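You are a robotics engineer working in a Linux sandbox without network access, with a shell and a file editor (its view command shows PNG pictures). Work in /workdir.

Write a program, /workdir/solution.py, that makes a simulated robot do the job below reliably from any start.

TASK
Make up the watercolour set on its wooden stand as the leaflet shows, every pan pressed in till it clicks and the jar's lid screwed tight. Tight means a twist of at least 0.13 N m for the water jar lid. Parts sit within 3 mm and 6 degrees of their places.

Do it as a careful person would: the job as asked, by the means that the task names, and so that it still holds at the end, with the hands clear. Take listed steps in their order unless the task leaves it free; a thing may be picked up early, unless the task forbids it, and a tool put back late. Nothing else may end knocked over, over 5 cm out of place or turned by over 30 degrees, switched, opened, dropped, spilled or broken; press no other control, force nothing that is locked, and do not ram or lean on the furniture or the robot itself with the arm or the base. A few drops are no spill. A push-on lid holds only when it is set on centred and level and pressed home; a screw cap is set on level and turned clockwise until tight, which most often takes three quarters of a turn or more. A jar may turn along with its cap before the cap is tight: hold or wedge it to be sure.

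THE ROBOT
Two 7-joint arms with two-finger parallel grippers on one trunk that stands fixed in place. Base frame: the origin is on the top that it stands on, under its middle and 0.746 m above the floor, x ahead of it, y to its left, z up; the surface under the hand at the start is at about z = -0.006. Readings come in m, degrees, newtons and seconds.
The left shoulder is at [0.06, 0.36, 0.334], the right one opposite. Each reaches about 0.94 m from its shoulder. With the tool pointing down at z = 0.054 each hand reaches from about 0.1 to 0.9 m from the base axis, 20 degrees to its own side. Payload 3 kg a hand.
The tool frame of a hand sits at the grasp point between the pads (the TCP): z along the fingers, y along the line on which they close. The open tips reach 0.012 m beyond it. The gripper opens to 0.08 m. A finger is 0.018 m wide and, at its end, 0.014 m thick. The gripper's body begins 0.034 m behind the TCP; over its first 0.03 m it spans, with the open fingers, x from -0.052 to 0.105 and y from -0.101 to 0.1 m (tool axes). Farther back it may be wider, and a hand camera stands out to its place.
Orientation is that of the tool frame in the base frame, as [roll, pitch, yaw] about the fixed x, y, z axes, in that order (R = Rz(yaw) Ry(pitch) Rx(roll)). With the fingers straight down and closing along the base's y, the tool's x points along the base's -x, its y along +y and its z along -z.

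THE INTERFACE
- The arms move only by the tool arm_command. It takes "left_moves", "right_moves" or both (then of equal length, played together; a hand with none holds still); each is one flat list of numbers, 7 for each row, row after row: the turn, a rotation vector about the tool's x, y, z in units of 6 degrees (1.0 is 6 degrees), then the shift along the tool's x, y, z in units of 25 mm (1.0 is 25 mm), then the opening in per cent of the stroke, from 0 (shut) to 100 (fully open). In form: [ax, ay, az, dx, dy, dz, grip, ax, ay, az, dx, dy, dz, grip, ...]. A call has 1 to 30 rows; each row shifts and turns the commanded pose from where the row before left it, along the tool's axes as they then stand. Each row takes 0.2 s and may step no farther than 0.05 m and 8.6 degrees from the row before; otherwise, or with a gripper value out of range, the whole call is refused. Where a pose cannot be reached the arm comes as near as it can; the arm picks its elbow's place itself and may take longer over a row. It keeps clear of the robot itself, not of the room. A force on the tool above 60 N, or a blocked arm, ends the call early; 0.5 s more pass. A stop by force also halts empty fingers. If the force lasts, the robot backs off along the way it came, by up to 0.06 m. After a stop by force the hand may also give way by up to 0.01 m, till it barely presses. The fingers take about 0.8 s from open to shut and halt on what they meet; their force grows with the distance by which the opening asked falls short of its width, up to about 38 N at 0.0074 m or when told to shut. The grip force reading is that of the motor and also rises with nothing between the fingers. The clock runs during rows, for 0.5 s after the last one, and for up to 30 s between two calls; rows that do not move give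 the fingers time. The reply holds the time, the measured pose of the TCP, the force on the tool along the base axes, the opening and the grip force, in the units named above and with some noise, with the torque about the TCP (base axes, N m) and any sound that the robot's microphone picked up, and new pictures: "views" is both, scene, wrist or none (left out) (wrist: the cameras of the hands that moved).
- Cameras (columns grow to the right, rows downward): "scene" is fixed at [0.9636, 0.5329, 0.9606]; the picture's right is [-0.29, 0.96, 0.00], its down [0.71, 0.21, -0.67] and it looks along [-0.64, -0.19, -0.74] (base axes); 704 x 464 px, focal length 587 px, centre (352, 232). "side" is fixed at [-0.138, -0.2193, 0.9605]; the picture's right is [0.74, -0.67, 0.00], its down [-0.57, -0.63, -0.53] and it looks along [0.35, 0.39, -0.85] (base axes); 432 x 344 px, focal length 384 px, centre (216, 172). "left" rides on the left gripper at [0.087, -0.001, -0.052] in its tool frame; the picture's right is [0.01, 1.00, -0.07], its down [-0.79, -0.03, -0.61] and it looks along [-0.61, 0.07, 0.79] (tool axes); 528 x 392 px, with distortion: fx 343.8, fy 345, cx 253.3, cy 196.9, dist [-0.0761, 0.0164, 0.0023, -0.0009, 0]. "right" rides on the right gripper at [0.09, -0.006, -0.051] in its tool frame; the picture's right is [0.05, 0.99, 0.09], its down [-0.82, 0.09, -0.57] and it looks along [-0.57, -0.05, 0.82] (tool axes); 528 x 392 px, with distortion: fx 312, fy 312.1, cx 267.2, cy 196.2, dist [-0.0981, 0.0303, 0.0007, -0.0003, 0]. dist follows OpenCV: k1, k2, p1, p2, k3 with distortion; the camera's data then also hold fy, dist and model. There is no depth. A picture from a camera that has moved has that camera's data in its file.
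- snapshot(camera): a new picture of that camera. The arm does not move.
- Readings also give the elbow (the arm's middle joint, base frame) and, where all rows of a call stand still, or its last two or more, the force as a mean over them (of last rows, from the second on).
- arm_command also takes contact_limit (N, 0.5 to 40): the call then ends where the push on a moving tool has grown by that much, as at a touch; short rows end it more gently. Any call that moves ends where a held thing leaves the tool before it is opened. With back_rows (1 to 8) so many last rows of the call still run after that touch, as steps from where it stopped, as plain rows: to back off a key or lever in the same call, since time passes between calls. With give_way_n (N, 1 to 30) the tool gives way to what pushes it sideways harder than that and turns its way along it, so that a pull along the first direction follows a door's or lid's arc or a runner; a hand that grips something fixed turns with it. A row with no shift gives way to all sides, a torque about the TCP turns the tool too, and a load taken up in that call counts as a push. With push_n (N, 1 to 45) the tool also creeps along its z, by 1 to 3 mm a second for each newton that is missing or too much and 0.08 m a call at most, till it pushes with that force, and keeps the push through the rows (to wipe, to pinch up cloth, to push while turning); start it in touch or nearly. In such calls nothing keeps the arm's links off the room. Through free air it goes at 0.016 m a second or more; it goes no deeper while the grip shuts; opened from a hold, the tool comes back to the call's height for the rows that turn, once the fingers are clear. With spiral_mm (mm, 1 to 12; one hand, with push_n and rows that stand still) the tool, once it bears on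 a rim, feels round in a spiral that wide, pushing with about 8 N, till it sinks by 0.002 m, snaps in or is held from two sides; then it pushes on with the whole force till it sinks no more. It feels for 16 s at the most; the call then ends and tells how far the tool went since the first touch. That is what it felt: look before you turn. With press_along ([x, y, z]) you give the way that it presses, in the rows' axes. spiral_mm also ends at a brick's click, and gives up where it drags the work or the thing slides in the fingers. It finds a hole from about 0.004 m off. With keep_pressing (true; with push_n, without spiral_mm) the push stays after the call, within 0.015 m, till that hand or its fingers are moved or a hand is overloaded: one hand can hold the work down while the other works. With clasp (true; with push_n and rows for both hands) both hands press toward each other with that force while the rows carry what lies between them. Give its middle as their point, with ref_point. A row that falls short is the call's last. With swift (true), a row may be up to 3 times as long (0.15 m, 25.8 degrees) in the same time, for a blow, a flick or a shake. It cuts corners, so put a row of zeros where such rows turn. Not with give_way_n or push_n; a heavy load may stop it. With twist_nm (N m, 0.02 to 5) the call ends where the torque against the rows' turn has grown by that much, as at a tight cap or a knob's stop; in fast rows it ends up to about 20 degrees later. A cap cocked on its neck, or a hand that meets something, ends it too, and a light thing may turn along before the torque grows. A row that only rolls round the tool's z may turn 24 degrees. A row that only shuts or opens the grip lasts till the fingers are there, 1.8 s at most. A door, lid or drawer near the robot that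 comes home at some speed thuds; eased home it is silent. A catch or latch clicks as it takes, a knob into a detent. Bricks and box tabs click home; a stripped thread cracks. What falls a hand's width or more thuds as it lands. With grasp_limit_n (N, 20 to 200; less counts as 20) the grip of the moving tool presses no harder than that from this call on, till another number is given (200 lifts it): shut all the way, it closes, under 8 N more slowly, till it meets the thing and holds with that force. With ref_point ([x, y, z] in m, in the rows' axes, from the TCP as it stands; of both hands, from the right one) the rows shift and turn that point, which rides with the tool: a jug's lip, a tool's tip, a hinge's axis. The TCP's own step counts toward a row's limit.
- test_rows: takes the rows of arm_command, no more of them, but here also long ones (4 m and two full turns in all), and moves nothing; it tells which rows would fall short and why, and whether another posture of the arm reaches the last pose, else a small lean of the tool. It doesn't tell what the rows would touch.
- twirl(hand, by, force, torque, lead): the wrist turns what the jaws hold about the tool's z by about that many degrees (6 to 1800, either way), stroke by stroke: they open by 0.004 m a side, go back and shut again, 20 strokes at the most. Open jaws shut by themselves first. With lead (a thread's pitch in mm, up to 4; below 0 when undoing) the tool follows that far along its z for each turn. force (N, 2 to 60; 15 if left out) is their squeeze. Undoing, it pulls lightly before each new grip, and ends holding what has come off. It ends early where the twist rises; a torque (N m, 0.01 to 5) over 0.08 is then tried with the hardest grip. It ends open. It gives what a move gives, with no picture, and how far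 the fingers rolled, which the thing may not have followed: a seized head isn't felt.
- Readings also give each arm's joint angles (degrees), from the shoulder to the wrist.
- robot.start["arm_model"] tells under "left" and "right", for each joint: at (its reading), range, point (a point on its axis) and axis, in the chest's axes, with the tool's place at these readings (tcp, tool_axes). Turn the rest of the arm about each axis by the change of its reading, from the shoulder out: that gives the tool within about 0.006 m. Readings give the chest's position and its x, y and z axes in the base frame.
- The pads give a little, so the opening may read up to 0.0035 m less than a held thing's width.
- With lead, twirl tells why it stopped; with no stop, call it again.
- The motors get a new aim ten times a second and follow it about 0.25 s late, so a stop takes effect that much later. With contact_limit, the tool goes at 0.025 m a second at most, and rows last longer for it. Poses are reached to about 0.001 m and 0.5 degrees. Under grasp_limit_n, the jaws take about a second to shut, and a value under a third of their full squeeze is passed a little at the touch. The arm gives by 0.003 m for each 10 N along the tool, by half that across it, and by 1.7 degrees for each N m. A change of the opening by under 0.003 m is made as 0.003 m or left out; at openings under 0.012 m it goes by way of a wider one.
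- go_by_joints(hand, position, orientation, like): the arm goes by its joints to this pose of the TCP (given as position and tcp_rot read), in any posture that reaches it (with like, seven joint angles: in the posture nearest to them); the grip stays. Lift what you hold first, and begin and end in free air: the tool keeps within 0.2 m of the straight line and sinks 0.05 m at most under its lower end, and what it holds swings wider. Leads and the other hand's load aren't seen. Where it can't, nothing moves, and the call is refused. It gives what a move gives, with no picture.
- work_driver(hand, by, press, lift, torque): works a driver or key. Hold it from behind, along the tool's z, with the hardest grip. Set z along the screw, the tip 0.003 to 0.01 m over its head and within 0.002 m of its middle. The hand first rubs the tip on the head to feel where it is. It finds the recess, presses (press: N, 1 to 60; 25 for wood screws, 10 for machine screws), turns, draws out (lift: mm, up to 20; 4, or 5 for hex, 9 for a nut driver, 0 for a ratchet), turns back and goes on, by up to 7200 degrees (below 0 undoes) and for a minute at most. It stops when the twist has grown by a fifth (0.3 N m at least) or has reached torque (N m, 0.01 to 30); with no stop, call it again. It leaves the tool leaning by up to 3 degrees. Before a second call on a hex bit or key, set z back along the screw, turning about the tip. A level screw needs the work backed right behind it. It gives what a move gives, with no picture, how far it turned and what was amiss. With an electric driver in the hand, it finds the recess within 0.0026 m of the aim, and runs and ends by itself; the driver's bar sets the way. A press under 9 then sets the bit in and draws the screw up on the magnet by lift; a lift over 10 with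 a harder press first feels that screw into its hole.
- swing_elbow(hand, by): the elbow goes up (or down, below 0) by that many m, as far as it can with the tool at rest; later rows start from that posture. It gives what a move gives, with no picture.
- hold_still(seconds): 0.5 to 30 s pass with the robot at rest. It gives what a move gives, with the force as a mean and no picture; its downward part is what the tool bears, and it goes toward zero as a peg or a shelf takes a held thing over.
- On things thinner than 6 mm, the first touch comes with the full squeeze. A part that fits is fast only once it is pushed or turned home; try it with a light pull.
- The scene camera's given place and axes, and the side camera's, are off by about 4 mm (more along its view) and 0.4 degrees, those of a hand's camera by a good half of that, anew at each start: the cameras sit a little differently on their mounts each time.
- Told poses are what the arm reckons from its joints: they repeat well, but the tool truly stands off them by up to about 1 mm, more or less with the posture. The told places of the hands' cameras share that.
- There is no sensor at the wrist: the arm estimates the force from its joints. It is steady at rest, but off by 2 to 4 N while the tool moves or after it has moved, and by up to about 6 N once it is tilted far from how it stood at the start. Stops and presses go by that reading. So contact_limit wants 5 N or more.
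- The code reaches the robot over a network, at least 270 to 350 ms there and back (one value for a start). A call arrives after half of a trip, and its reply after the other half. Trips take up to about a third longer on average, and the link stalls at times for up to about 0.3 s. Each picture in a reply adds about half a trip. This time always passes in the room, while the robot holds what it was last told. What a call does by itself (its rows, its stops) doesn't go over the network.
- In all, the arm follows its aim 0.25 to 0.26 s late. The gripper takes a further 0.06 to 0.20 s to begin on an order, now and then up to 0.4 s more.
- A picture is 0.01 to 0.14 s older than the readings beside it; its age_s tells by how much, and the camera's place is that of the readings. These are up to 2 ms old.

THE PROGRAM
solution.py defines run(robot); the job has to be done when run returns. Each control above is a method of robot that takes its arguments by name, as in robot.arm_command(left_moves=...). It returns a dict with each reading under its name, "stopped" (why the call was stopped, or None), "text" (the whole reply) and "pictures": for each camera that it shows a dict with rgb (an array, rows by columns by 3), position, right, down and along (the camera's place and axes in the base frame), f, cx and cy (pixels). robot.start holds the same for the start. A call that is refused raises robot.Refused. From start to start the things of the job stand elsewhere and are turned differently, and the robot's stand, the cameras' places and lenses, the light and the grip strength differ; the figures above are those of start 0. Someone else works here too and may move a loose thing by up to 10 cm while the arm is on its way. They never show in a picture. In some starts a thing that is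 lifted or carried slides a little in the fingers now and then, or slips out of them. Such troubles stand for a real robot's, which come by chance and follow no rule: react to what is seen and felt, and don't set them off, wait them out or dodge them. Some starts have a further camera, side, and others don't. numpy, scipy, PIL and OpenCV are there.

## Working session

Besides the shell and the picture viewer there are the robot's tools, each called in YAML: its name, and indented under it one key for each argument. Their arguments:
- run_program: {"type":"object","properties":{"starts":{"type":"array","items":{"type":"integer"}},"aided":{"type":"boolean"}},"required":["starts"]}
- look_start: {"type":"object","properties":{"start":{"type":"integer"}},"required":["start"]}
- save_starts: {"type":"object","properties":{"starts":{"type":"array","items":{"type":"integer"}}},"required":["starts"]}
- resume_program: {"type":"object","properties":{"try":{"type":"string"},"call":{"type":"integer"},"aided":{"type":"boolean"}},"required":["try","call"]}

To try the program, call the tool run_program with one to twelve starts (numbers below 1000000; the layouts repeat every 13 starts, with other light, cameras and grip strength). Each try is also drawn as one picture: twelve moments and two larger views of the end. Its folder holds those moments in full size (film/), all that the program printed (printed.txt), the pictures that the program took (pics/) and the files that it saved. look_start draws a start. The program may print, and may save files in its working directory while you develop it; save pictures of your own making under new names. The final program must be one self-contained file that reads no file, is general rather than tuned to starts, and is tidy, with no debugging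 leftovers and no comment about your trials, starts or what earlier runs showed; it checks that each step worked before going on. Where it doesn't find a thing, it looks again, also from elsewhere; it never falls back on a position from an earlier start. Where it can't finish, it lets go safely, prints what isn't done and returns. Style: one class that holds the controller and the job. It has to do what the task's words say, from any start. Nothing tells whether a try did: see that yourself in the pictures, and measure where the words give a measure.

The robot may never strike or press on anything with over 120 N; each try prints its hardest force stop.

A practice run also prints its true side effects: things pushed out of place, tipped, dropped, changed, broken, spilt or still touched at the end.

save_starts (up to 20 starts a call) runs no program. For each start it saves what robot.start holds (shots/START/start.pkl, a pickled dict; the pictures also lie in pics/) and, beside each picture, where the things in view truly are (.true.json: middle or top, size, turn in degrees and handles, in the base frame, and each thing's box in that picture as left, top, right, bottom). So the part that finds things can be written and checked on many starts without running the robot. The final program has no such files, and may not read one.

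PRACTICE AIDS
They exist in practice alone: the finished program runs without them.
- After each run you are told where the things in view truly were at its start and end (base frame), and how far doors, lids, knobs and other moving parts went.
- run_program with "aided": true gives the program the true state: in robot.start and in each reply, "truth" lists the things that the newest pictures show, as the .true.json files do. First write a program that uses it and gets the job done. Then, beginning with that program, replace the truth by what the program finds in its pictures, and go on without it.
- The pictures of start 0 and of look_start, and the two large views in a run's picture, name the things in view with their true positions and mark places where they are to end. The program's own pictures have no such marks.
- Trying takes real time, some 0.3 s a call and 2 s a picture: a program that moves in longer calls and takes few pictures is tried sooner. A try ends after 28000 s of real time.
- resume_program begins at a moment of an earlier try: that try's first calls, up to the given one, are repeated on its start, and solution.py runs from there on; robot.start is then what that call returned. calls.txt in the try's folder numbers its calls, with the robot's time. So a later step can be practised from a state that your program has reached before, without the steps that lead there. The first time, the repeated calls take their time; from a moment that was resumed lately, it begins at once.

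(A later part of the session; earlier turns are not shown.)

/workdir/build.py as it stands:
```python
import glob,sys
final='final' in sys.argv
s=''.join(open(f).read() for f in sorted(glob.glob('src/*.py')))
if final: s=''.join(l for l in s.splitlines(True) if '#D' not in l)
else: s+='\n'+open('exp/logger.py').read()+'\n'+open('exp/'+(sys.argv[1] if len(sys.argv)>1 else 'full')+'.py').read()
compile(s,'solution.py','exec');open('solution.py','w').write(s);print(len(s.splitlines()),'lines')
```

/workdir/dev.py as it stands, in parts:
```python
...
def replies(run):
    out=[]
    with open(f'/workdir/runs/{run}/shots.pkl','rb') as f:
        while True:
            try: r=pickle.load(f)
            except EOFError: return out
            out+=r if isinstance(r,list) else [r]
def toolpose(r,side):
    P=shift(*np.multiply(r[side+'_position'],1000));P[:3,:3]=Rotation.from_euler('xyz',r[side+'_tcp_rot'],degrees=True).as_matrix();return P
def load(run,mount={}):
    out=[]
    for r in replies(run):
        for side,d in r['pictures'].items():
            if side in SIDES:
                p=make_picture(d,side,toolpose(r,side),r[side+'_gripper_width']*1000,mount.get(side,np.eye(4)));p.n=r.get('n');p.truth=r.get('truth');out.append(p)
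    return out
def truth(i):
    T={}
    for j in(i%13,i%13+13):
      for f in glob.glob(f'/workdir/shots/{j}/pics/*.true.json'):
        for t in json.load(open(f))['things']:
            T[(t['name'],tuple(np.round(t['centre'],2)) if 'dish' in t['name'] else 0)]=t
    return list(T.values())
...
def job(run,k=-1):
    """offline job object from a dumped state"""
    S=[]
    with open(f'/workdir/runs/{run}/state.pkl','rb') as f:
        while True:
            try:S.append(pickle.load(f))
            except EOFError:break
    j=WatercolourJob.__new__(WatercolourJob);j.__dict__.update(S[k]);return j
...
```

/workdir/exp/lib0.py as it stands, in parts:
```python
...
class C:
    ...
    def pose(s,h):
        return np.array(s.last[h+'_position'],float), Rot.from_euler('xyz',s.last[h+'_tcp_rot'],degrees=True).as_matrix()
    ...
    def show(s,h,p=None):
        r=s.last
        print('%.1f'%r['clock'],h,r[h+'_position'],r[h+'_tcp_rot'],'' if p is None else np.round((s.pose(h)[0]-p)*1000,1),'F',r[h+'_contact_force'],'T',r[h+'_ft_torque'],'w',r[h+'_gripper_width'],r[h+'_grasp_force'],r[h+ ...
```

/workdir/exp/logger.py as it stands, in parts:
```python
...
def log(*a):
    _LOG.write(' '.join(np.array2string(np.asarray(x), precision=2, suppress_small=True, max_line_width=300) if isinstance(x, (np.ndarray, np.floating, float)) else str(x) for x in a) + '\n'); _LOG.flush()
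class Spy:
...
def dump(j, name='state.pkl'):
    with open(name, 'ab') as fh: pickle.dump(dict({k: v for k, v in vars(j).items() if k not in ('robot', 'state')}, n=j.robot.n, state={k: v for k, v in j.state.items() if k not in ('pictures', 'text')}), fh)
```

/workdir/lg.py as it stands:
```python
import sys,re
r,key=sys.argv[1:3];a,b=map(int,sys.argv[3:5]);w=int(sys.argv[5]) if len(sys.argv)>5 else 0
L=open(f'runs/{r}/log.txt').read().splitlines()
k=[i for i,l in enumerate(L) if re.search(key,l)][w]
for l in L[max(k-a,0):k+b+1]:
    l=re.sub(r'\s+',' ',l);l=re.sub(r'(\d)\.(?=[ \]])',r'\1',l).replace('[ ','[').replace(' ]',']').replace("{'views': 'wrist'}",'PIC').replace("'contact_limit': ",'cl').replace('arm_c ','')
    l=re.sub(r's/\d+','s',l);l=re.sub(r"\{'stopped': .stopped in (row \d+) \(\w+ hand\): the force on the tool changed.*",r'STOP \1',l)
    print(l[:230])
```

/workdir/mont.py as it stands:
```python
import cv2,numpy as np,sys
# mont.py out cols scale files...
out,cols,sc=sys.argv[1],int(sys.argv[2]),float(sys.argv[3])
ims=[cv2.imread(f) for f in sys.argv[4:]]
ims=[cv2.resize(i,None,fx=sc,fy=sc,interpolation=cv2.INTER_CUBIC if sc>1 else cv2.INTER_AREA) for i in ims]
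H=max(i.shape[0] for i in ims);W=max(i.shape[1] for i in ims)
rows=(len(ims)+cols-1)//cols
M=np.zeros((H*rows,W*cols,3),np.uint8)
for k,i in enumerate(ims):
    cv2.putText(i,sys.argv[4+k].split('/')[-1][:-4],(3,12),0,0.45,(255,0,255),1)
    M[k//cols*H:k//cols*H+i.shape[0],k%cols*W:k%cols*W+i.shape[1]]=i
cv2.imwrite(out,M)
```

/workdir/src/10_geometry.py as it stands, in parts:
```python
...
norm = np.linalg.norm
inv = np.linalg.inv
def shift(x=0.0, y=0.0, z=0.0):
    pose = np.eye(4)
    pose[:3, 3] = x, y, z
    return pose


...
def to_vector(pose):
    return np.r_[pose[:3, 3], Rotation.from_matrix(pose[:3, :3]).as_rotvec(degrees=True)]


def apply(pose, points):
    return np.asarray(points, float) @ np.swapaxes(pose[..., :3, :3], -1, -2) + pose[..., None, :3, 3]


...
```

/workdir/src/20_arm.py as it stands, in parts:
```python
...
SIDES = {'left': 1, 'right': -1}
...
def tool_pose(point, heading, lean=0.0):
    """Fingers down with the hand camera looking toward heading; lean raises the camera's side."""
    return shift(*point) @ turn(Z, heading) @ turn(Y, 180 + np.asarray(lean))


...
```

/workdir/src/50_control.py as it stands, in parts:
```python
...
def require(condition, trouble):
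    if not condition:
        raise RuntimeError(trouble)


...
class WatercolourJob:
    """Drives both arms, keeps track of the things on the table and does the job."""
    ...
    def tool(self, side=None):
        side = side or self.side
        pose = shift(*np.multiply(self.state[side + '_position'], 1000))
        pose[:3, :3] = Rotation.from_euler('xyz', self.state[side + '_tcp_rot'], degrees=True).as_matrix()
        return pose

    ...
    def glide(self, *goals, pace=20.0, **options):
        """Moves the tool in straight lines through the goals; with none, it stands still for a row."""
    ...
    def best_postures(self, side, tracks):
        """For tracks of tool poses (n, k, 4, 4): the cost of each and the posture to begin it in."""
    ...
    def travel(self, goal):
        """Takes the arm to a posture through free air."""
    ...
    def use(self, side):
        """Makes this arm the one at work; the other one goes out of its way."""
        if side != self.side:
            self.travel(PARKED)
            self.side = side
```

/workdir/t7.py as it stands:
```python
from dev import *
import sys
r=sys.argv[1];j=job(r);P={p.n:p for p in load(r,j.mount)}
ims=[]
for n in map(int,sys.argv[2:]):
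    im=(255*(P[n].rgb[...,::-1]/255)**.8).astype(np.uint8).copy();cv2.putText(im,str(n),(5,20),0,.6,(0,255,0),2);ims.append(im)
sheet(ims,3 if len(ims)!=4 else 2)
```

View /workdir/v/a.png

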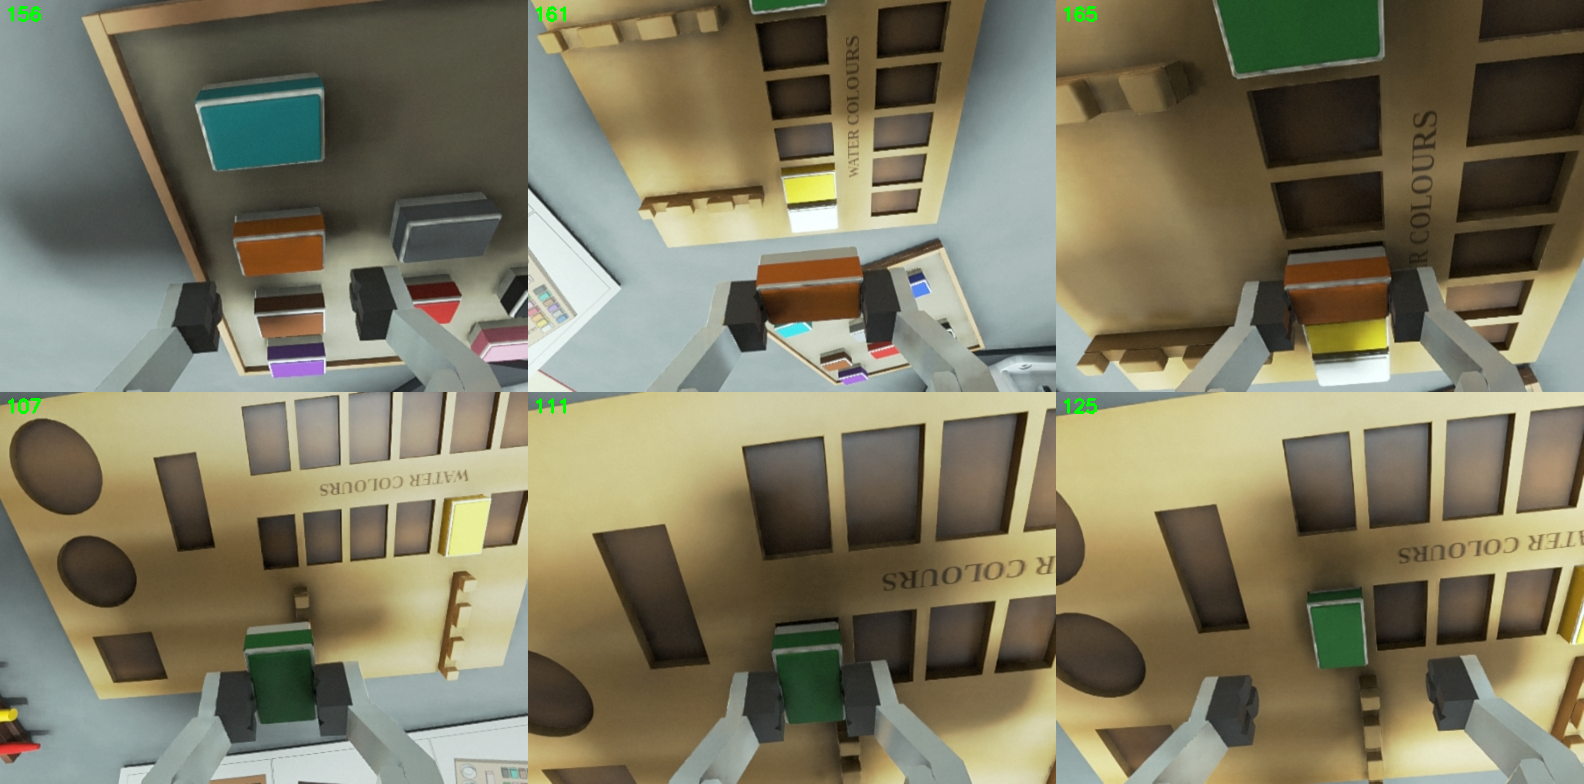

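```bash
cd /workdir && for r in 010_start1 010_start11 010_start4; do echo == $r; grep -E "INSERT.*\(0, 0\)|hold True" runs/$r/log.txt | sed -E 's/ +/ /g; s/\] \[[^]]*\]$/]/' | cut -c1-110 | awk '/hold/{printf "H "} /INSERT/{print}' | sed 's/ INSERT//; s/(0, 0)//' | sed -E 's/\[ ?([-0-9.]+ [-0-9.]+ [-0-9.]+).*/\1/' | paste -sd'|'; done; python - <<'E'
from dev import *
R=replies('010_start4')
print(R[20]['truth'][0] if isinstance(R[20]['truth'],list) else R[20]['truth'].keys())
print(sorted({t['name'] for r in R for t in r['truth']}))
E
```

```text
== 010_start1
H  yellow pan  0.54 0.37 -2.35| green pan  0.41 0.24 -1.61|H H  white pan  -1.25 -0.6 -2.02|H  orange pan  0.04 -0.62 -3.06|H  orange pan  -0.11 0.06 -3.61|H  red pan  0.23 -0.67 -5.93|H H  red pan  -0.58 0.04 -2.18|H H  pink pan  0.09 -0.24 -4.53|H  blue pan  0.25 -0.21 -2.44|H  grey pan  -0.73 0.15 -1.53|H  purple pan  -0.6 -0.05 -1.54| brown pan  0.37 0.05 -1.54| teal pan  0.72 -0.06 -1.13|H 
== 010_start11
H H H  yellow pan  -0.36 -0.39 -2.5|H  purple pan  0.31 -0.15 -2.11|H H  white pan  -0.4 0.1 -1.42|H  orange pan  0.35 -0.12 -2.82|H  red pan  0.78 0.12 -2.24| pink pan  -0.25 0.21 -0.77|H  pink pan  -0.58 -0.39 -0.8|H  blue pan  0.13 -0.2 -2.74|H  grey pan  0.44 -0.12 -2.89
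== 010_start4
 yellow pan  0.96 0.09 -1.56|H H  orange pan  0.29 0.73 -2.32|H H H  white pan  -1.38 -0.08 -3.69|H H H H  grey pan  -0.55 0.23 -0.88|H  red pan  0.17 0.13 -0.94| pink pan  0.38 0.19 -1.12|H  blue pan  -0.41 0.4 -6.21|H  blue pan  0.19 0.16 -2.05| green pan  4.81 0.22 -6.79|H H  green pan  0.05 0.16 -2.12|H H  teal pan  -0.43 -0.43 -2.42|H  brown pan  0.73 0.2 -1.21| purple pan  -0.04 0.46 -0.67| black pan  1.07 0.38 -0.84|H  pale pink eraser  0.45 -0.08 -2.39| pale pink eraser  -0.61 0.41 -0.14|H  white dish  -0.09 -0.21 -3.75|H  white dish  -0.39 -0.39 -2.39| light blue jar  -0.2 -0.61 -0.46| yellow pencil  0.06 0.5 -4.27| yellow pencil  0.09 -0.14 0.36| yellow pencil  1.11 -0.39 -3.54| blue wash brush  -0.08 0.33 -2.24|H  blue wash brush  -0.38 0.32 0.6| red round brush  -0.67 0.45 -3.51| red round brush  0.25 0.19 0.27|H  black lid  -0.08 0.45 -8.77
{'name': 'wooden paint stand', 'centre': [0.319, 0.111, 0.017], 'size': [0.331, 0.214, 0.033], 'yaw': -89.0, 'tilt': 0, 'foot_top_z': [0.0, 0.033]}
['block eraser', 'blue paint pan', 'blue wash brush', 'green paint pan', 'grey paint pan', 'mixing dish', 'orange paint pan', 'pink paint pan', 'red paint pan', 'red round brush', 'square water jar', 'white paint pan', 'wooden paint stand', 'yellow paint pan', 'yellow sketching pencil']
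```

```bash
cd /workdir && cat > t8.py <<'E'
from dev import *
import sys
for run in sys.argv[1:]:
  print(run);last=None
  for r in replies(run):
    for side in SIDES:
        if side in r['pictures'] and r[side+'_grasp_force']>10 and r[side+'_gripper_width']>.004:
            T=toolpose(r,side)
            t=min(r['truth'],key=lambda t:norm(np.multiply(t['centre'],1000)-T[:3,3]))
            p=apply(inv(T),[np.multiply(t['centre'],1000)])[0]
            if norm(p)>22: continue
            if last!=t['name'] or r['n']-ln>4: print();print(' ',t['name'][:8],r['n'],'gf',round(r[side+'_grasp_force']),end=': ');c=0
            last=t['name'];ln=r['n'];c+=1
            if c in(1,3):print(f"({p[0]:.1f} {p[2]:.1f} tilt {t['tilt']} lean {np.degrees(np.arcsin(T[2,0])):.0f})",end=' ')
  print()
E
python t8.py 010_start4 010_start11; python lg.py 010_start4 "slipped" 12 8
```

```text
010_start4

  yellow p 106 gf 35: (-4.1 15.0 tilt 0 lean 36) (-3.8 15.2 tilt 0 lean 36) 
  orange p 141 gf 35: (-0.5 12.5 tilt 0 lean 12) 
  orange p 166 gf 35: (-0.2 10.8 tilt 0 lean -0) (-0.0 11.6 tilt 1 lean 1) 
  white pa 195 gf 35: (0.4 13.5 tilt 0 lean -12) (0.7 13.5 tilt 3 lean -9) 
  grey pai 244 gf 34: (2.2 14.2 tilt 0 lean -24) (2.1 13.5 tilt 0 lean -24) 
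  red pain 276 gf 34: (-3.1 14.4 tilt 0 lean 24) (-4.0 16.3 tilt 1 lean 28) 
  pink pai 305 gf 35: (-4.0 15.0 tilt 0 lean 36) (-3.4 14.8 tilt 1 lean 36) 
  blue pai 347 gf 35: (-0.7 13.5 tilt 1 lean -12) (-0.7 13.8 tilt 6 lean -6) 
  blue pai 549 gf 34: (1.4 10.7 tilt 0 lean 0) (1.6 10.7 tilt 3 lean 3) 
  green pa 579 gf 35: (-6.5 16.7 tilt 9 lean 36) (-6.3 16.3 tilt 8 lean 36) 
  green pa 632 gf 35: (-2.0 11.1 tilt 0 lean -0) (-1.3 11.8 tilt 7 lean 7) 
  block er 786 gf 35: (-0.6 11.3 tilt 0 lean 0) (-0.3 10.5 tilt 4 lean 4) 
  block er 806 gf 35: (0.9 7.4 tilt 16 lean -0) (1.5 6.7 tilt 16 lean -0) 
  mixing d 826 gf 36: (1.2 10.5 tilt 0 lean -12) (0.5 10.6 tilt 3 lean -9) 
  mixing d 854 gf 35: (-0.3 9.5 tilt 0 lean -0) (0.2 9.5 tilt 2 lean 2) 
  square w 874 gf 35: (-1.1 11.4 tilt 0 lean 12) (-1.0 11.0 tilt 0 lean 12) 
  yellow s 942 gf 35: (2.9 11.7 tilt 14 lean 12) (2.6 11.6 tilt 14 lean 12) 
  yellow s 962 gf 35: (0.9 14.1 tilt 15 lean 12) (2.0 14.2 tilt 15 lean 12) 
  blue was 1003 gf 35: (-3.3 11.5 tilt 10 lean 12) (-2.9 11.3 tilt 10 lean 12) 
  blue was 1023 gf 35: (-7.1 9.6 tilt 15 lean 0) (-7.4 10.1 tilt 15 lean 1) 
  red roun 1045 gf 35: (-6.3 10.8 tilt 8 lean -0) (-6.4 10.7 tilt 9 lean 0) 
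  red roun 1089 gf 35: (-3.9 8.6 tilt 16 lean 12) (-4.1 9.1 tilt 17 lean 12) 
010_start11

  yellow p 93 gf 32: (0.5 12.2 tilt 0 lean -12) (1.2 12.0 tilt 5 lean -7) 
  purple p 123 gf 32: (-1.3 11.5 tilt 0 lean -0) (-1.3 11.4 tilt 1 lean 1) 
  white pa 148 gf 32: (-1.1 11.0 tilt 1 lean 0) (-1.8 11.1 tilt 4 lean 4) 
  orange p 174 gf 32: (-1.0 10.6 tilt 0 lean 0) (-0.9 10.9 tilt 5 lean 5) 
  red pain 200 gf 32: (-0.5 12.1 tilt 0 lean 12) (-1.2 12.2 tilt 3 lean 15) 
  pink pai 226 gf 32: (-4.6 13.6 tilt 0 lean 36) (-5.2 13.5 tilt 0 lean 36) 
  pink pai 246 gf 32: (-0.9 11.6 tilt 0 lean -0) (-1.0 11.6 tilt 4 lean 4) 
  blue pai 272 gf 32: (-1.2 11.1 tilt 0 lean 0) (-1.1 11.6 tilt 4 lean 4) 
  grey pai 298 gf 32: (-1.9 11.0 tilt 0 lean -0) (-1.7 10.9 tilt 4 lean 4) 
 #136 331s l [395.1 411.8 48.4] [-180 -12 -175] F [-1 0 1] w 34.4 PIC 
 track orange pan True q 0.99 0.99 shown 1 col 1.28 [0.04 0.19 -0.67 0 0 -0.01] [393.29 411.46 14.76]
 #137 333s l [395.4 411.8 27.7] [180 -12 -175] F [-2 1 0] w 34.4 {cl9} 
 #138 334s l [395.4 411.7 27.8] [180 -12 -175] F [-2 1 0] w 21.6 
 gripped -0.83 [0.4 -0.06 0.33 0.19 -0.2 0.03]
 #139 336s l [410.9 413.1 126.1] [180 -12 -175] F [-1 -0 -0] w 21.6 
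 #140 338s go_by l [322.8 110.2 131.4] [180 -12 -179] F [0 0 -2] w 21.6 q [11 -4 32 156 17 37 28] dq 2 
 #141 340s l [323.1 110.6 131.3] [180 -12 -179] F [0 0 -2] w 21.6 PIC 
 hold True 0.75 [-0.46 0 0 0 0 -0.02] 0.87 [1 0.2 -2.05 -0 -2.39 0.02]
 stand 1 365 [-0.51 1.05 0.91 0 0 -0.14]
 #142 342s l [308.8 110.5 52.2] [-180 -14 -179] F [-2 -0 1] w 15.1 
 #143 342s l [308.7 110.7 51.6] [-180 -14 -179] F [-2 0 0] w 0 PIC {'stopped': 'stopped in row 1 (left hand): the held thing left the tool; the commanded pose is now the measured one'}
TROUBLE the orange pan slipped out of the fingers
 #144 344s l [308.8 110.7 51.6] [-180 -14 -179] F [-2 0 0] w 3.9 
 #145 346s l [328.9 110.9 130] [180 -15 -179] F [-1 0 -1] w 3.9 
 #146 348s go_by l [274.4 131.2 250.2] [180 -12 150] F [-1 1 -1] w 3.9 q [44 -29 1 158 4 62 13] dq 0 
 #147 350s l [274.5 131.1 250] [180 -12 150] F [-1 1 -1] w 80.1 PIC 
 #148 352s go_by l [265.1 109.8 249.8] [180 -12 150] F [-1 0 -1] w 80.1 q [48 -27 1 157 5 62 16] dq 0 
 #149 353s l [265.3 110 249.9] [180 -12 150] F [-1 0 -1] w 80.1 PIC 
 #150 356s go_by l [432.7 -137.5 155] [180 -12 120] F [1 1 -0] w 80.1 q [52 31 2 100 -3 62 -5] dq 0 
 #151 357s l [432.8 -137.1 155.2] [180 -12 120] F [1 1 -0] w 80.1 PIC 
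```

```bash
cd /workdir && python t7.py 010_start4 579 806 942 1003 1045 149 && python lg.py 010_start4 "INSERT yellow pencil" 22 2 | grep -v "^ stand"
```

```text
 track yellow pencil True q 0.84 0.84 shown 1 col 5.37 [2.22 -0.94 1.6 0 0 0.02] [487.83 -182.16 25.91]
 #888 1761s l [488.2 -182.3 54.5] [-180 -0 -119] F [-0 -1 2] w 21.3 
 #889 1762s l [487.8 -181.6 54.2] [-180 -0 -119] F [0 -1 2] w 21.3 PIC 
 track yellow pencil True q 0.85 0.85 shown 0.98 col 3.34 [-0.03 0.14 -1.53 0 0 -0.04] [487.69 -182.11 24.38]
 #890 1764s l [487.2 -182.8 31.8] [-180 0 -119] F [-1 -1 1] w 21.3 {cl9} 
 #891 1766s l [487.3 -182.6 31.9] [180 0 -119] F [-1 -1 1] w 8.1 
 gripped -1.51 [-0.61 -0.11 -0.21 0.3 0.2 -0.01]
 #892 1768s l [488 -182.3 132] [180 0 -119] F [-0 -1 -1] w 8.1 
 #893 1770s go_by l [261.7 -194.1 415.7] [-180 -0 170] F [-2 -2 -1] w 8.1 q [76 5 -6 100 1 75 60] dq 6 
 #894 1774s go_by l [408.5 174.1 139.3] [-180 0 90] F [-1 -0 0] w 8.1 q [29 -4 -1 157 0 26 -62] dq 5 
 #895 1775s l [408.4 173.8 139.3] [-180 0 90] F [-1 -0 0] w 8.1 PIC 
 hold False 0.88 [0.01 0.77 0 0 0 0.16] 0.96 [-0.07 0.61 1.76 -0 -1.35 0.09]
 #896 1777s l [407.7 174.4 59.8] [180 0 90] F [-1 -1 0] w 8.1 
 #897 1778s l [407.3 174.7 59.3] [180 0 90] F [-2 -1 0] w 8.1 PIC 
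 hold False 0.9 [0.01 0.07 0 0 0 -0.12] 0.98 [0.01 -0.29 2.68 -0 -0.36 0.02]
 #898 1779s l [407.8 175.3 47.8] [-180 0 90] F [-2 0 1] w 8.1 
 #899 1780s l [407.7 175.3 47.8] [-180 0 90] F [-2 0 1] w 8.1 PIC 
 hold False 0.89 [0.01 0.01 0 0 0 0.06] 0.94 [-0 -0.22 1.68 -0 -1.08 0.12]
 #900 1783s l [407.9 176.2 44] [180 -0 90] F [-1 1 0] w 8.1 {cl7} STOP row 9
 INSERT yellow pencil (0, 0) [0.06 0.5 -4.27 -0.2 0.4 0.13] [-1 0.7 0.1]
 #901 1784s l [406.9 177 51.8] [180 0 91] F [-1 -0 -1] w 8.1 
 #902 1785s l [407.2 176.2 47.7] [180 0 90] F [0 -1 -1] w 8.1 
```

View /workdir/v/a.png

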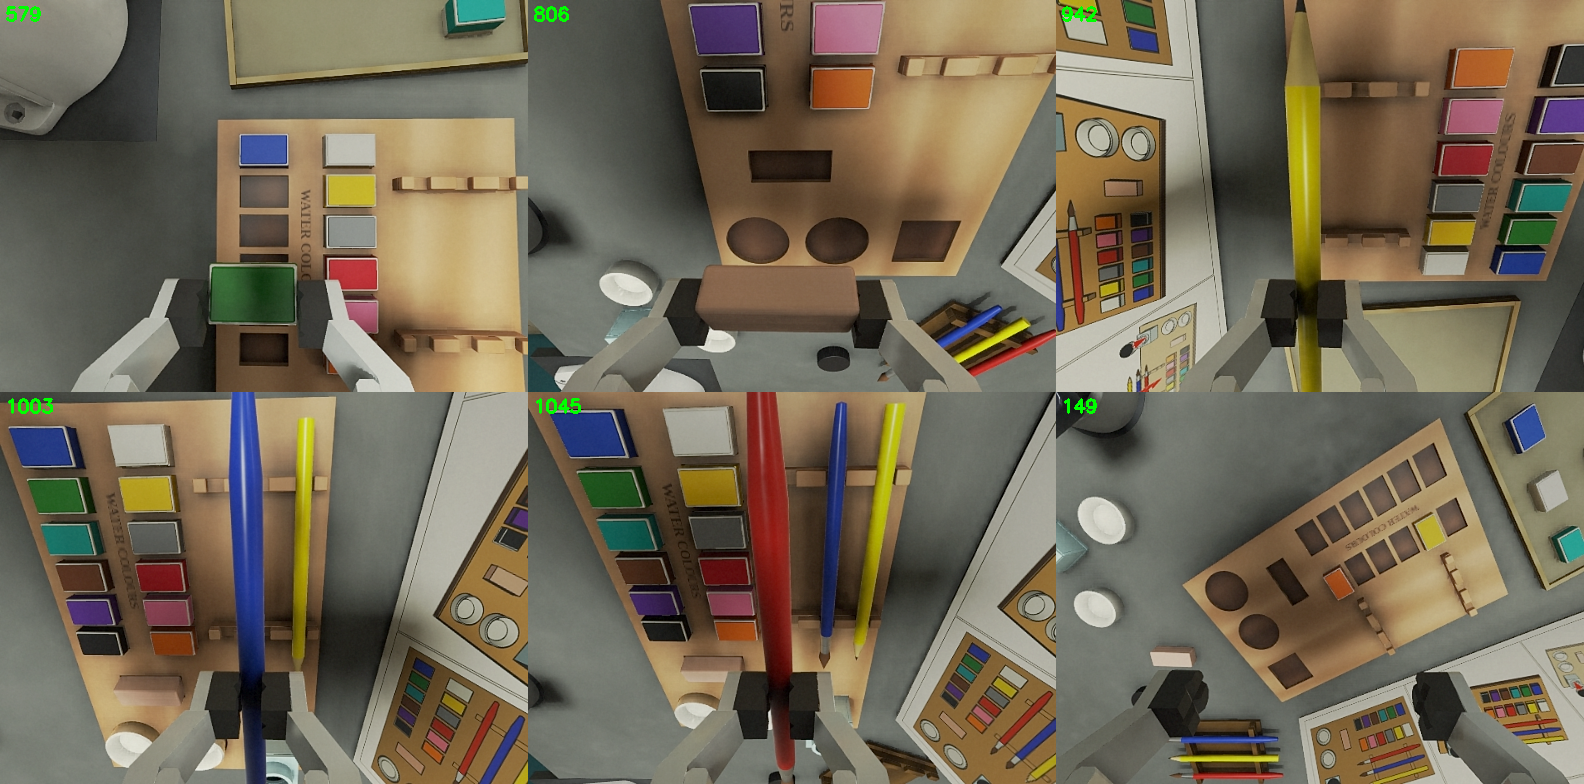

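```bash
cd /workdir && grep -hE "track .* False" runs/010_start*/log.txt | sed -E 's/ +/ /g' | cut -c1-150; python lg.py 010_start1 "TROUBLE the hand does" 14 30 | grep -v "^ stand" | cut -c1-170; echo; python lg.py 010_start11 "TROUBLE the hand does" 7 0 | cut -c1-250
```

```text
 track orange pan False q 0.37 0.26 shown 1. col 12.64 [-0.65 -1.91 2.51 0. 0. -0.01] [362.93 114.93 12.26]
 track red pan False q 0.47 0. shown 1. col 0.54 [-0.04 -0. -0.08 0. 0. 0.01] [248.27 201.04 8.92]
 track black pan False q 0.09 0.09 shown 1. col 6.95 [-4.68 -1.17 0.88 0. 0. 3.57] [-125.04 120.98 8.45]
 track black pan False q 0.09 0.09 shown 1. col 7.18 [ 3.38 -1.13 0.57 0. 0. 0.81] [-118.33 105.65 5.32]
 track black pan False q 0.33 0.31 shown 0.84 col 11.06 [-0.28 9.12 0.85 0. 0. 0.32] [ 491.9 -416.89 10.13]
 track green pan False q 0.46 0. shown 1. col 1.79 [-0.05 0.01 -0.18 0. 0. -0.01] [305.02 334.31 8.84]
 track blue pan False q 0.5 0.01 shown 1. col 0.24 [ 0.01 -0.02 -0.25 0. 0. -0.01] [260.66 342.54 14.5 ]
 track blue pan False q 0.06 0.06 shown 1. col 29.73 [-4.49 0.49 0.21 0. 0. -1.59] [ 670.79 -739.87 16.21]
 track blue pan False q 0.06 0.06 shown 1. col 34.82 [-2.43 -3.32 0.16 0. 0. -0.98] [ 708.55 -942.41 18.71]
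 track black pan True q 0.87 0.77 shown 1 col 0.91 [-0.2 0.05 -0.17 0 0 -0.04] [191.68 173.3 9.03]
 #623 1166s r [192 172.3 21.6] [180 -12 116] F [-1 0 2] w 45.4 {cl9} 
 #624 1167s r [191.9 172.2 21.7] [180 -12 116] F [-1 0 2] w 32.1 
 gripped -1.17 [-0.53 0.3 -0.28 0.33 0.1 -0.16]
 #625 1169s r [198.7 157.1 120.3] [-180 -12 116] F [-1 1 -0] w 32.1 
 #626 1174s go_by r [271.7 -141.4 124.6] [180 -12 -87] F [-0 3 1] w 31.9 q [45 -11 3 167 -14 34 -32] dq 0 
 #627 1175s r [271.5 -141.4 124.5] [180 -12 -87] F [-0 3 1] w 31.9 PIC 
 hold True 0.41 [2.35 0.53 0 0 0 0.03] 0.77 [6.21 0.01 -3.79 -0.03 -6.79 0.04]
 #628 1177s r [272 -153 39.9] [-180 -19 -87] F [-0 -0 4] w 31.9 
 #629 1178s r [271.8 -153 40.3] [-180 -19 -87] F [-0 0 4] w 31.9 PIC 
 hold False 0.76 [0.2 -1.09 0 0 0 -0.04] 0.72 [1.82 0.04 -1.19 -0.03 0.58 0.03]
 #630 1179s r [271.6 -152.4 35] [-180 -19 -88] F [-2 -6 26] w 31.9 
TROUBLE the hand does not get there
 #631 1180s r [271.3 -152.2 34.9] [-180 -19 -88] F [-3 -1 4] w 31.9 {cl7} STOP row 2
 #632 1182s r [271.5 -152.1 34.9] [-180 -19 -88] F [-2 -1 3] w 31.9 
 #633 1183s r [271.2 -151.8 34.9] [-180 -19 -88] F [-2 -1 1] w 36.9 
 #634 1185s r [269.3 -125.6 130.8] [-180 -19 -88] F [0 1 2] w 36.9 
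 #635 1189s go_by r [363.4 -159.2 236.9] [-180 -0 -0] F [-1 1 -1] w 36.9 q [36 -24 -2 159 -1 45 -146] dq 1 
 #636 1190s r [363.6 -159.3 236.6] [-180 -0 -0] F [-2 0 1] w 79.5 PIC 
 #637 1193s go_by r [334.4 -69.8 249.6] [180 -12 30] F [0 0 1] w 79.5 q [45 -24 2 160 -5 33 -158] dq 2 
 #638 1194s r [334.6 -69.9 249.8] [-180 -12 30] F [0 -1 0] w 79.5 PIC 
 #639 1197s go_by r [378.7 -224.3 236] [180 -0 30] F [1 1 2] w 79.5 q [27 -28 -4 162 -3 46 -185] dq 0 
 #640 1198s r [378.7 -224.1 236] [180 -0 30] F [1 1 2] w 79.5 PIC 
 #641 1201s go_by r [478.2 -413.2 148.8] [-180 -12 -0] F [-1 2 3] w 79.5 q [8 -3 -16 160 4 12 -191] dq 2 
 #642 1202s r [478.3 -412.9 148.7] [-180 -12 -0] F [-1 2 2] w 79.5 PIC 
 #643 1206s go_by r [145.1 -10.7 236.5] [180 0 60] F [2 1 1] w 79.5 q [76 -25 0 160 0 46 -164] dq 0 
 #644 1207s r [145.5 -10.5 236.5] [180 0 60] F [3 1 2] w 79.5 PIC 
 #645 1212s go_by r [100.1 -166.7 231.5] [-180 -45 -90] F [1 -1 1] w 79.5 q [80 -23 3 159 -4 89 -6] dq 2 
 #646 1213s r [100.1 -166.7 231.4] [180 -45 -90] F [0 -1 1] w 79.5 PIC 
 #647 1217s go_by r [480.3 -55.6 250] [-180 -12 120] F [-2 -1 2] w 79.5 q [50 1 -17 131 16 49 82] dq 5 
 #648 1218s r [479.8 -55.1 250.3] [-180 -12 120] F [-2 -1 2] w 79.5 PIC 
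 #649 1222s go_by r [260.3 89.4 250] [180 -12 -180] F [-0 0 0] w 79.5 q [63 -1 0 131 13 55 55] dq 7 
 #650 1224s r [259.4 90 250.1] [180 -12 -180] F [-0 -1 1] w 79.5 PIC 
 #651 1227s go_by r [459.6 -270.6 249.7] [-180 -12 -180] F [0 3 2] w 79.5 q [11 -11 1 142 3 61 10] dq 0 
 #652 1228s r [459.8 -270.1 249.7] [-180 -12 -180] F [1 3 3] w 79.5 PIC 
 #653 1234s go_by r [379 -495.5 236.2] [180 0 -30] F [0 2 2] w 79.5 q [-21 -28 -3 162 -2 46 -172] dq 3 
 #654 1235s r [379.1 -495.4 236.1] [180 0 -30] F [1 2 2] w 79.5 PIC 
 #655 1241s go_by r [43 -517.5 128.2] [180 -45 90] F [0 1 2] w 79.5 q [-91 -11 -3 169 -3 68 -1] dq 6 
 #656 1242s r [43.3 -517.5 128.2] [180 -45 90] F [-0 -1 2] w 79.5 PIC 
 #657 1246s go_by r [370.4 -409.4 216] [168 -20 -133] F [-2 -2 0] w 79.5 q [-14 -18 9 154 -6 66 -47] dq 1 
 #658 1250s go_by r [139.8 89.8 249.7] [180 -12 0] F [0 -1 0] w 79.5 q [76 -9 7 143 -15 46 -87] dq 3 
 #659 1251s r [139.9 89.9 250.6] [-180 -12 0] F [-1 -0 1] w 79.5 PIC 
 #660 1255s go_by r [465.5 69.6 249.6] [180 -12 -150] F [-2 1 1] w 79.5 q [50 18 -5 104 5 69 13] dq 0 

found green pan [253.27 321.66 8.81] -106 q 1 1 cost 2.79 [2.79]
PLAN green pan right 0 180 12 3.13 1.41 None [64 36 10 104 -11 29 -173] [60 4 6 147 -10 40 -20]
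 #327 628s go_by r [543.3 -21.4 415.1] [-180 0 -95] F [-0 -0 -1] w 79.9 q [37 5 -2 100 0 75 -50] dq 2 
 #328 632s go_by r [248.4 304.5 119.5] [-180 -12 74] F [1 0 -1] w 79.9 q [63 36 11 104 -12 29 -172] dq 1 
 #329 633s r [248.5 304.4 119.7] [-180 -12 74] F [1 1 -1] w 46.1 PIC 
 track green pan True q 1 1 shown 1 col 1.3 [0.19 -0.13 0.33 0 0 -0.01] [253.44 321.81 9.15]
 #330 635s r [248.6 304.3 118.6] [-180 -12 74] F [1 0 -1] w 46.1 {'right hand out of reach, approached as far as the arm can': "row 1 (row 1: the arm would meet the robot's body; short by 0.019 m and 0.0 degrees)"}
TROUBLE the hand does not get there
```

```bash
cd /workdir && python - <<'E'
from dev import *
for i in range(13):
    T=truth(i);s=''
    for t in T:
        c=np.multiply(t['centre'],1000)
        dm=norm(c[:2]);db=min(norm(c[:2]-(60,-360)),norm(c[:2]-(60,360)))
        if dm<190 or db<190: s+=f" | {t['name'][:14]} {c[0]:.0f},{c[1]:.0f} y{t['yaw']:.0f} ({'m' if dm<db else 'b'}{min(dm,db):.0f})"
    print(i,s)
for r in ('009_start4','009_start6','009_start10','009_start11','009_start12','009_start21','008_start3','010_start1'):
    j=job(r,0);print(r,[(p.name,p.pose[:2,3].round()) for p in j.parts if p.kind.name=='lid'],j.stand[:2,3].round(),[(p.name,p.pose[:2,3].round()) for p in j.parts if p.kind.name=='pan' and (norm(p.pose[:2,3]-(60,360))<190 or norm(p.pose[:2,3])<190)])
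E
ls shots/8/pics shots/10/pics; python mont.py v/a.png 2 1.1 shots/8/pics/*scene.png shots/10/pics/*scene.png
```

```text
0  | mixing dish 150,67 y21 (m164) | square water j 113,-90 y-96 (m144) | blue paint pan 211,459 y-110 (b181)
1  | mixing dish 204,-336 y5 (b146) | mixing dish 225,-420 y-12 (b176) | pink paint pan 169,219 y-63 (b178)
2  | mixing dish 186,-388 y3 (b129) | pink paint pan 163,237 y-91 (b160) | blue paint pan 160,63 y-91 (m172)
3  | mixing dish 203,-392 y9 (b147) | mixing dish 211,-472 y2 (b188) | square water j 136,-505 y-90 (b164) | pink paint pan 175,227 y-76 (b176)
4  | mixing dish 111,-84 y-12 (m139)
5  | mixing dish 235,-384 y-1 (b177) | mixing dish 160,-463 y-9 (b144) | pink paint pan 169,227 y-64 (b172) | mixing dish 234,-384 y-1 (b176)
6  | mixing dish 181,-22 y-16 (m182) | mixing dish 100,-91 y11 (m135) | yellow paint p 166,475 y-81 (b156) | blue paint pan 174,423 y-81 (b130)
7  | mixing dish 184,-391 y-2 (b128) | pink paint pan 219,256 y-93 (b190)
8  | mixing dish 16,137 y-16 (m138) | mixing dish 75,65 y-68 (m99) | square water j -89,30 y-162 (m94) | block eraser 145,-3 y-53 (m145)
9  | mixing dish 74,-243 y6 (b118) | mixing dish 190,-392 y-25 (b134) | square water j 120,-468 y-97 (b124)
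10  | mixing dish 99,24 y12 (m102) | square water j 39,-223 y-81 (b139)
11  | mixing dish 105,-220 y28 (b147) | mixing dish 215,-358 y17 (b155) | pink paint pan 238,351 y-104 (b178)
12  | mixing dish 166,-287 y-21 (b129) | mixing dish 179,-380 y3 (b121) | pink paint pan 221,314 y-74 (b167)
009_start4 [('black lid', array([ 331., -239.]))] [319. 111.] []
009_start6 [('black lid', array([ 249., -185.]))] [266. 201.] [('yellow pan', array([167., 475.])), ('blue pan', array([175., 423.]))]
009_start10 [('black lid', array([ 203., -221.]))] [280. 137.] []
009_start11 [('black lid', array([ 361., -408.]))] [312. -83.] [('pink pan', array([238., 349.])), ('black pan', array([225., 295.]))]
009_start12 [('black lid', array([ 291., -436.]))] [352. -86.] [('pink pan', array([221., 313.]))]
009_start21 [('black lid', array([ 70., -53.]))] [253. 217.] []
008_start3 [('black lid', array([ 284., -545.]))] [ 350. -157.] []
010_start1 [('black lid', array([ 312., -492.]))] [ 342. -156.] [('pink pan', array([169., 218.]))]
shots/10/pics:
000_left.json
000_left.png
000_left.true.json
000_right.json
000_right.png
000_right.true.json
000_scene.json
000_scene.png
000_scene.true.json
000_side.json
000_side.png
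000_side.true.json

shots/8/pics:
000_left.json
000_left.png
000_left.true.json
000_right.json
000_right.png
000_right.true.json
000_scene.json
000_scene.png
000_scene.true.json
000_side.json
000_side.png
000_side.true.json
```

View /workdir/v/a.png

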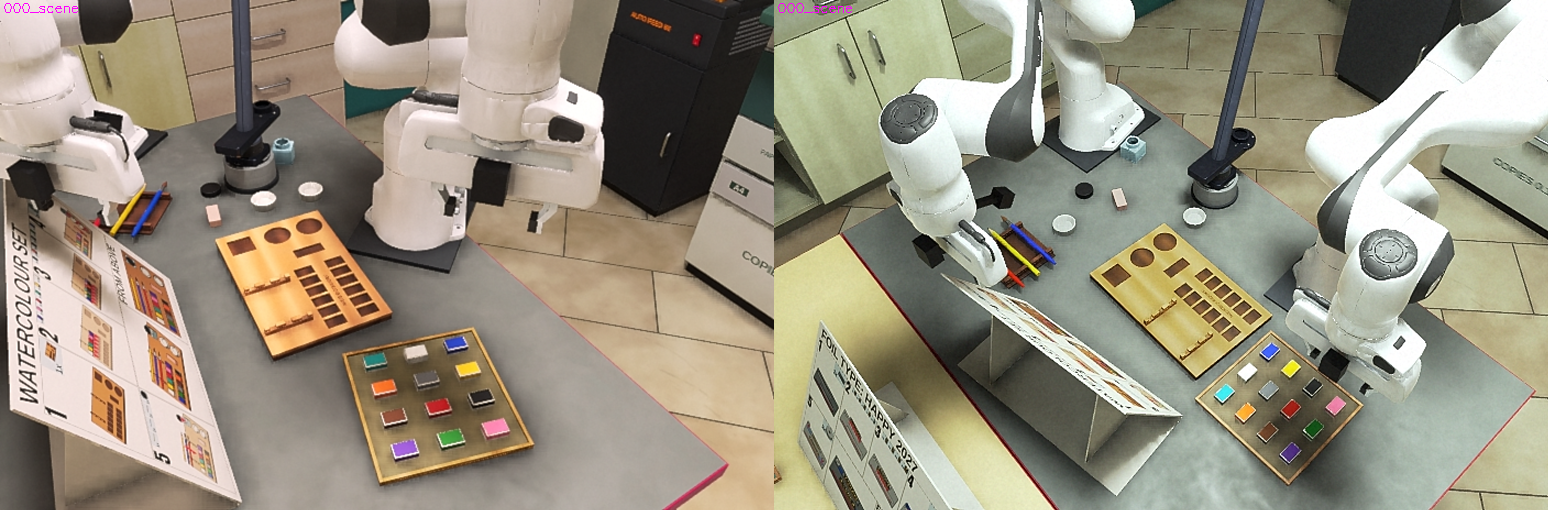

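```bash
cd /workdir && cat > exp/probe.py <<'E'
def run(robot):
    j = WatercolourJob(Spy(robot))
    out=[]
    try:
        for j.side in SIDES:
            j.glide(shift(z=max(400 - j.tool()[Z, 3], 0)) @ j.tool(), pace=40)
        j.use('left'); j.use('right')
        j.table=0; j.easel=shift(1500,0,0)
        def probe(tag, target, away, far, heading, lean, z):
            d=np.array([np.cos(np.radians(away)),np.sin(np.radians(away)),0])
            a=tool_pose(np.r_[target,z]+far*d,heading,lean)
            goals=[shift(*-d*8*i)@a for i in range(26)]
            rows=[];here=j.aim['right']
            for g in goals:
                s=to_vector(inv(here)@g);rows+=[*s[3:]/6,*s[:3]/25,60.];here=g
            r=robot.test_rows(right_moves=[float(x) for x in rows])
            out.append((tag,away,heading,lean,z,np.array(goals),r['text']))
        def start(target, away, far, heading, lean):
            d=np.array([np.cos(np.radians(away)),np.sin(np.radians(away)),0])
            c,q=j.best_postures('right',tool_pose(np.r_[target,200]+far*d,heading,lean)[None,None])
            try:
                require(np.isfinite(c[0]),'no posture');j.travel(q[0]);return True
            except RuntimeError as e: log(e,target,away,heading,lean)
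        for tag,target,away,far,heading,lean in [('other',(60,360),-20,260,h,0) for h in(70,160,-20)]+[('other',(60,360),-60,220,120,l) for l in (-20,)]+[('other',(60,360),-60,220,-60,l) for l in (30,)]+\
            [('own',(60,-360),a,250,a+180,l) for a in (0,60,90,-70) for l in (45,70)]+[('own',(60,-360),0,250,0,-45)]+\
            [('mast',(0,0),-10,240,h,0) for h in(80,170,-10)]+[('mast',(0,0),10,200,190,l) for l in(45,70)]+[('mast',(0,0),180,260,0,l) for l in(45,70)]:
            if start(target,away,far,heading,lean):
                for z in (25,70,130): probe(tag,target,away,far,heading,lean,z)
    except Exception: log(traceback.format_exc())
    pickle.dump(out,open('probe.pkl','wb'))
E
python build.py probe
```

```text
1475 lines
```

run_program:
  starts: [10]
  aided: true

```text
start 10: the program ran to its end; ended at 63 s after 43 calls; force stops 0; side effects: none; picture: runs/011_start10/film.png
truly, at the start (base frame, m): wooden paint stand middle [0.28, 0.138, 0.01], turned -96.0 degrees; mixing dish middle [0.099, 0.024, 0.003], turned 12.0 degrees; mixing dish middle [0.308, -0.175, 0.003], turned -11.0 degrees; square water jar middle [0.038, -0.223, 0.017], turned -81.0 degrees; block eraser middle [0.171, -0.14, 0.002], turned -31.0 degrees; red round brush middle [0.477, -0.202, 0.014], turned -93.0 degrees; blue wash brush middle [0.394, -0.198, 0.014], turned -93.0 degrees; yellow sketching pencil middle [0.436, -0.198, 0.014], turned -93.0 degrees; white paint pan middle [0.329, 0.351, 0.009], turned -94.0 degrees; yellow paint pan middle [0.269, 0.407, 0.009], turned -94.0 degrees; grey paint pan middle [0.332, 0.403, 0.009], turned -94.0 degrees; red paint pan middle [0.336, 0.455, 0.009], turned -94.0 degrees;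 pink paint pan middle [0.276, 0.511, 0.009], turned -94.0 degrees; orange paint pan middle [0.396, 0.399, 0.009], turned -94.0 degrees; blue paint pan middle [0.265, 0.355, 0.009], turned -94.0 degrees; green paint pan middle [0.339, 0.507, 0.009], turned -94.0 degrees
truly, at the end (base frame, m): wooden paint stand middle [0.28, 0.138, 0.01], turned -96.0 degrees; mixing dish middle [0.099, 0.024, 0.003], turned 12.0 degrees; mixing dish middle [0.308, -0.175, 0.003], turned -11.0 degrees; square water jar middle [0.038, -0.223, 0.017], turned -81.0 degrees; block eraser middle [0.171, -0.14, 0.002], turned -31.0 degrees; red round brush middle [0.477, -0.202, 0.014], turned -93.0 degrees; blue wash brush middle [0.394, -0.198, 0.014], turned -93.0 degrees; yellow sketching pencil middle [0.436, -0.198, 0.014], turned -93.0 degrees; white paint pan middle [0.329, 0.351, 0.009], turned -94.0 degrees; yellow paint pan middle [0.269, 0.407, 0.009], turned -94.0 degrees; grey paint pan middle [0.332, 0.403, 0.009], turned -94.0 degrees; red paint pan middle [0.336, 0.455, 0.009], turned -94.0 degrees; pink paint pan middle [0.276, 0.511, 0.009], turned -94.0 degrees; orange paint pan middle [0.396, 0.399, 0.009], turned -94.0 degrees; blue paint pan middle [0.265, 0.355, 0.009], turned -94.0 degrees; green paint pan middle [0.339, 0.507, 0.009], turned -94.0 degrees
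```

```bash
cd /workdir && grep -v "^  #" runs/011_start10/log.txt | head -20; grep REFUSED runs/011_start10/log.txt | cut -c1-200 | head -5; python - <<'E'
import pickle
O=pickle.load(open('runs/011_start10/probe.pkl','rb'))
print(len(O));print(O[0][:5],O[0][-1][:900],'...',O[0][-1][-500:])
E
```

```text
no posture (60, -360) 0 180 45
no posture (60, -360) 0 180 70
no posture (60, -360) 60 240 45
no posture (60, -360) 60 240 70
no posture (60, -360) 90 270 45
no posture (60, -360) 90 270 70
no posture (60, -360) -70 110 45
no posture (60, -360) -70 110 70
no posture (60, -360) 0 0 -45
no posture (0, 0) 10 190 70
no posture (0, 0) 180 0 45
no posture (0, 0) 180 0 70
27
('other', -20, 70, 0, 25) right hand would fall short: row 8, 9, 10, 11, 12, 13, 14, 15, 16, 17, 18, 19, 20, 21, 22, 23, 24, 25, 26 (row 8: the arm would meet the robot's body; short by 0.004 m and 0.0 degrees; no clear posture reaches the last pose from here) ... right hand would fall short: row 8, 9, 10, 11, 12, 13, 14, 15, 16, 17, 18, 19, 20, 21, 22, 23, 24, 25, 26 (row 8: the arm would meet the robot's body; short by 0.004 m and 0.0 degrees; no clear posture reaches the last pose from here)
```

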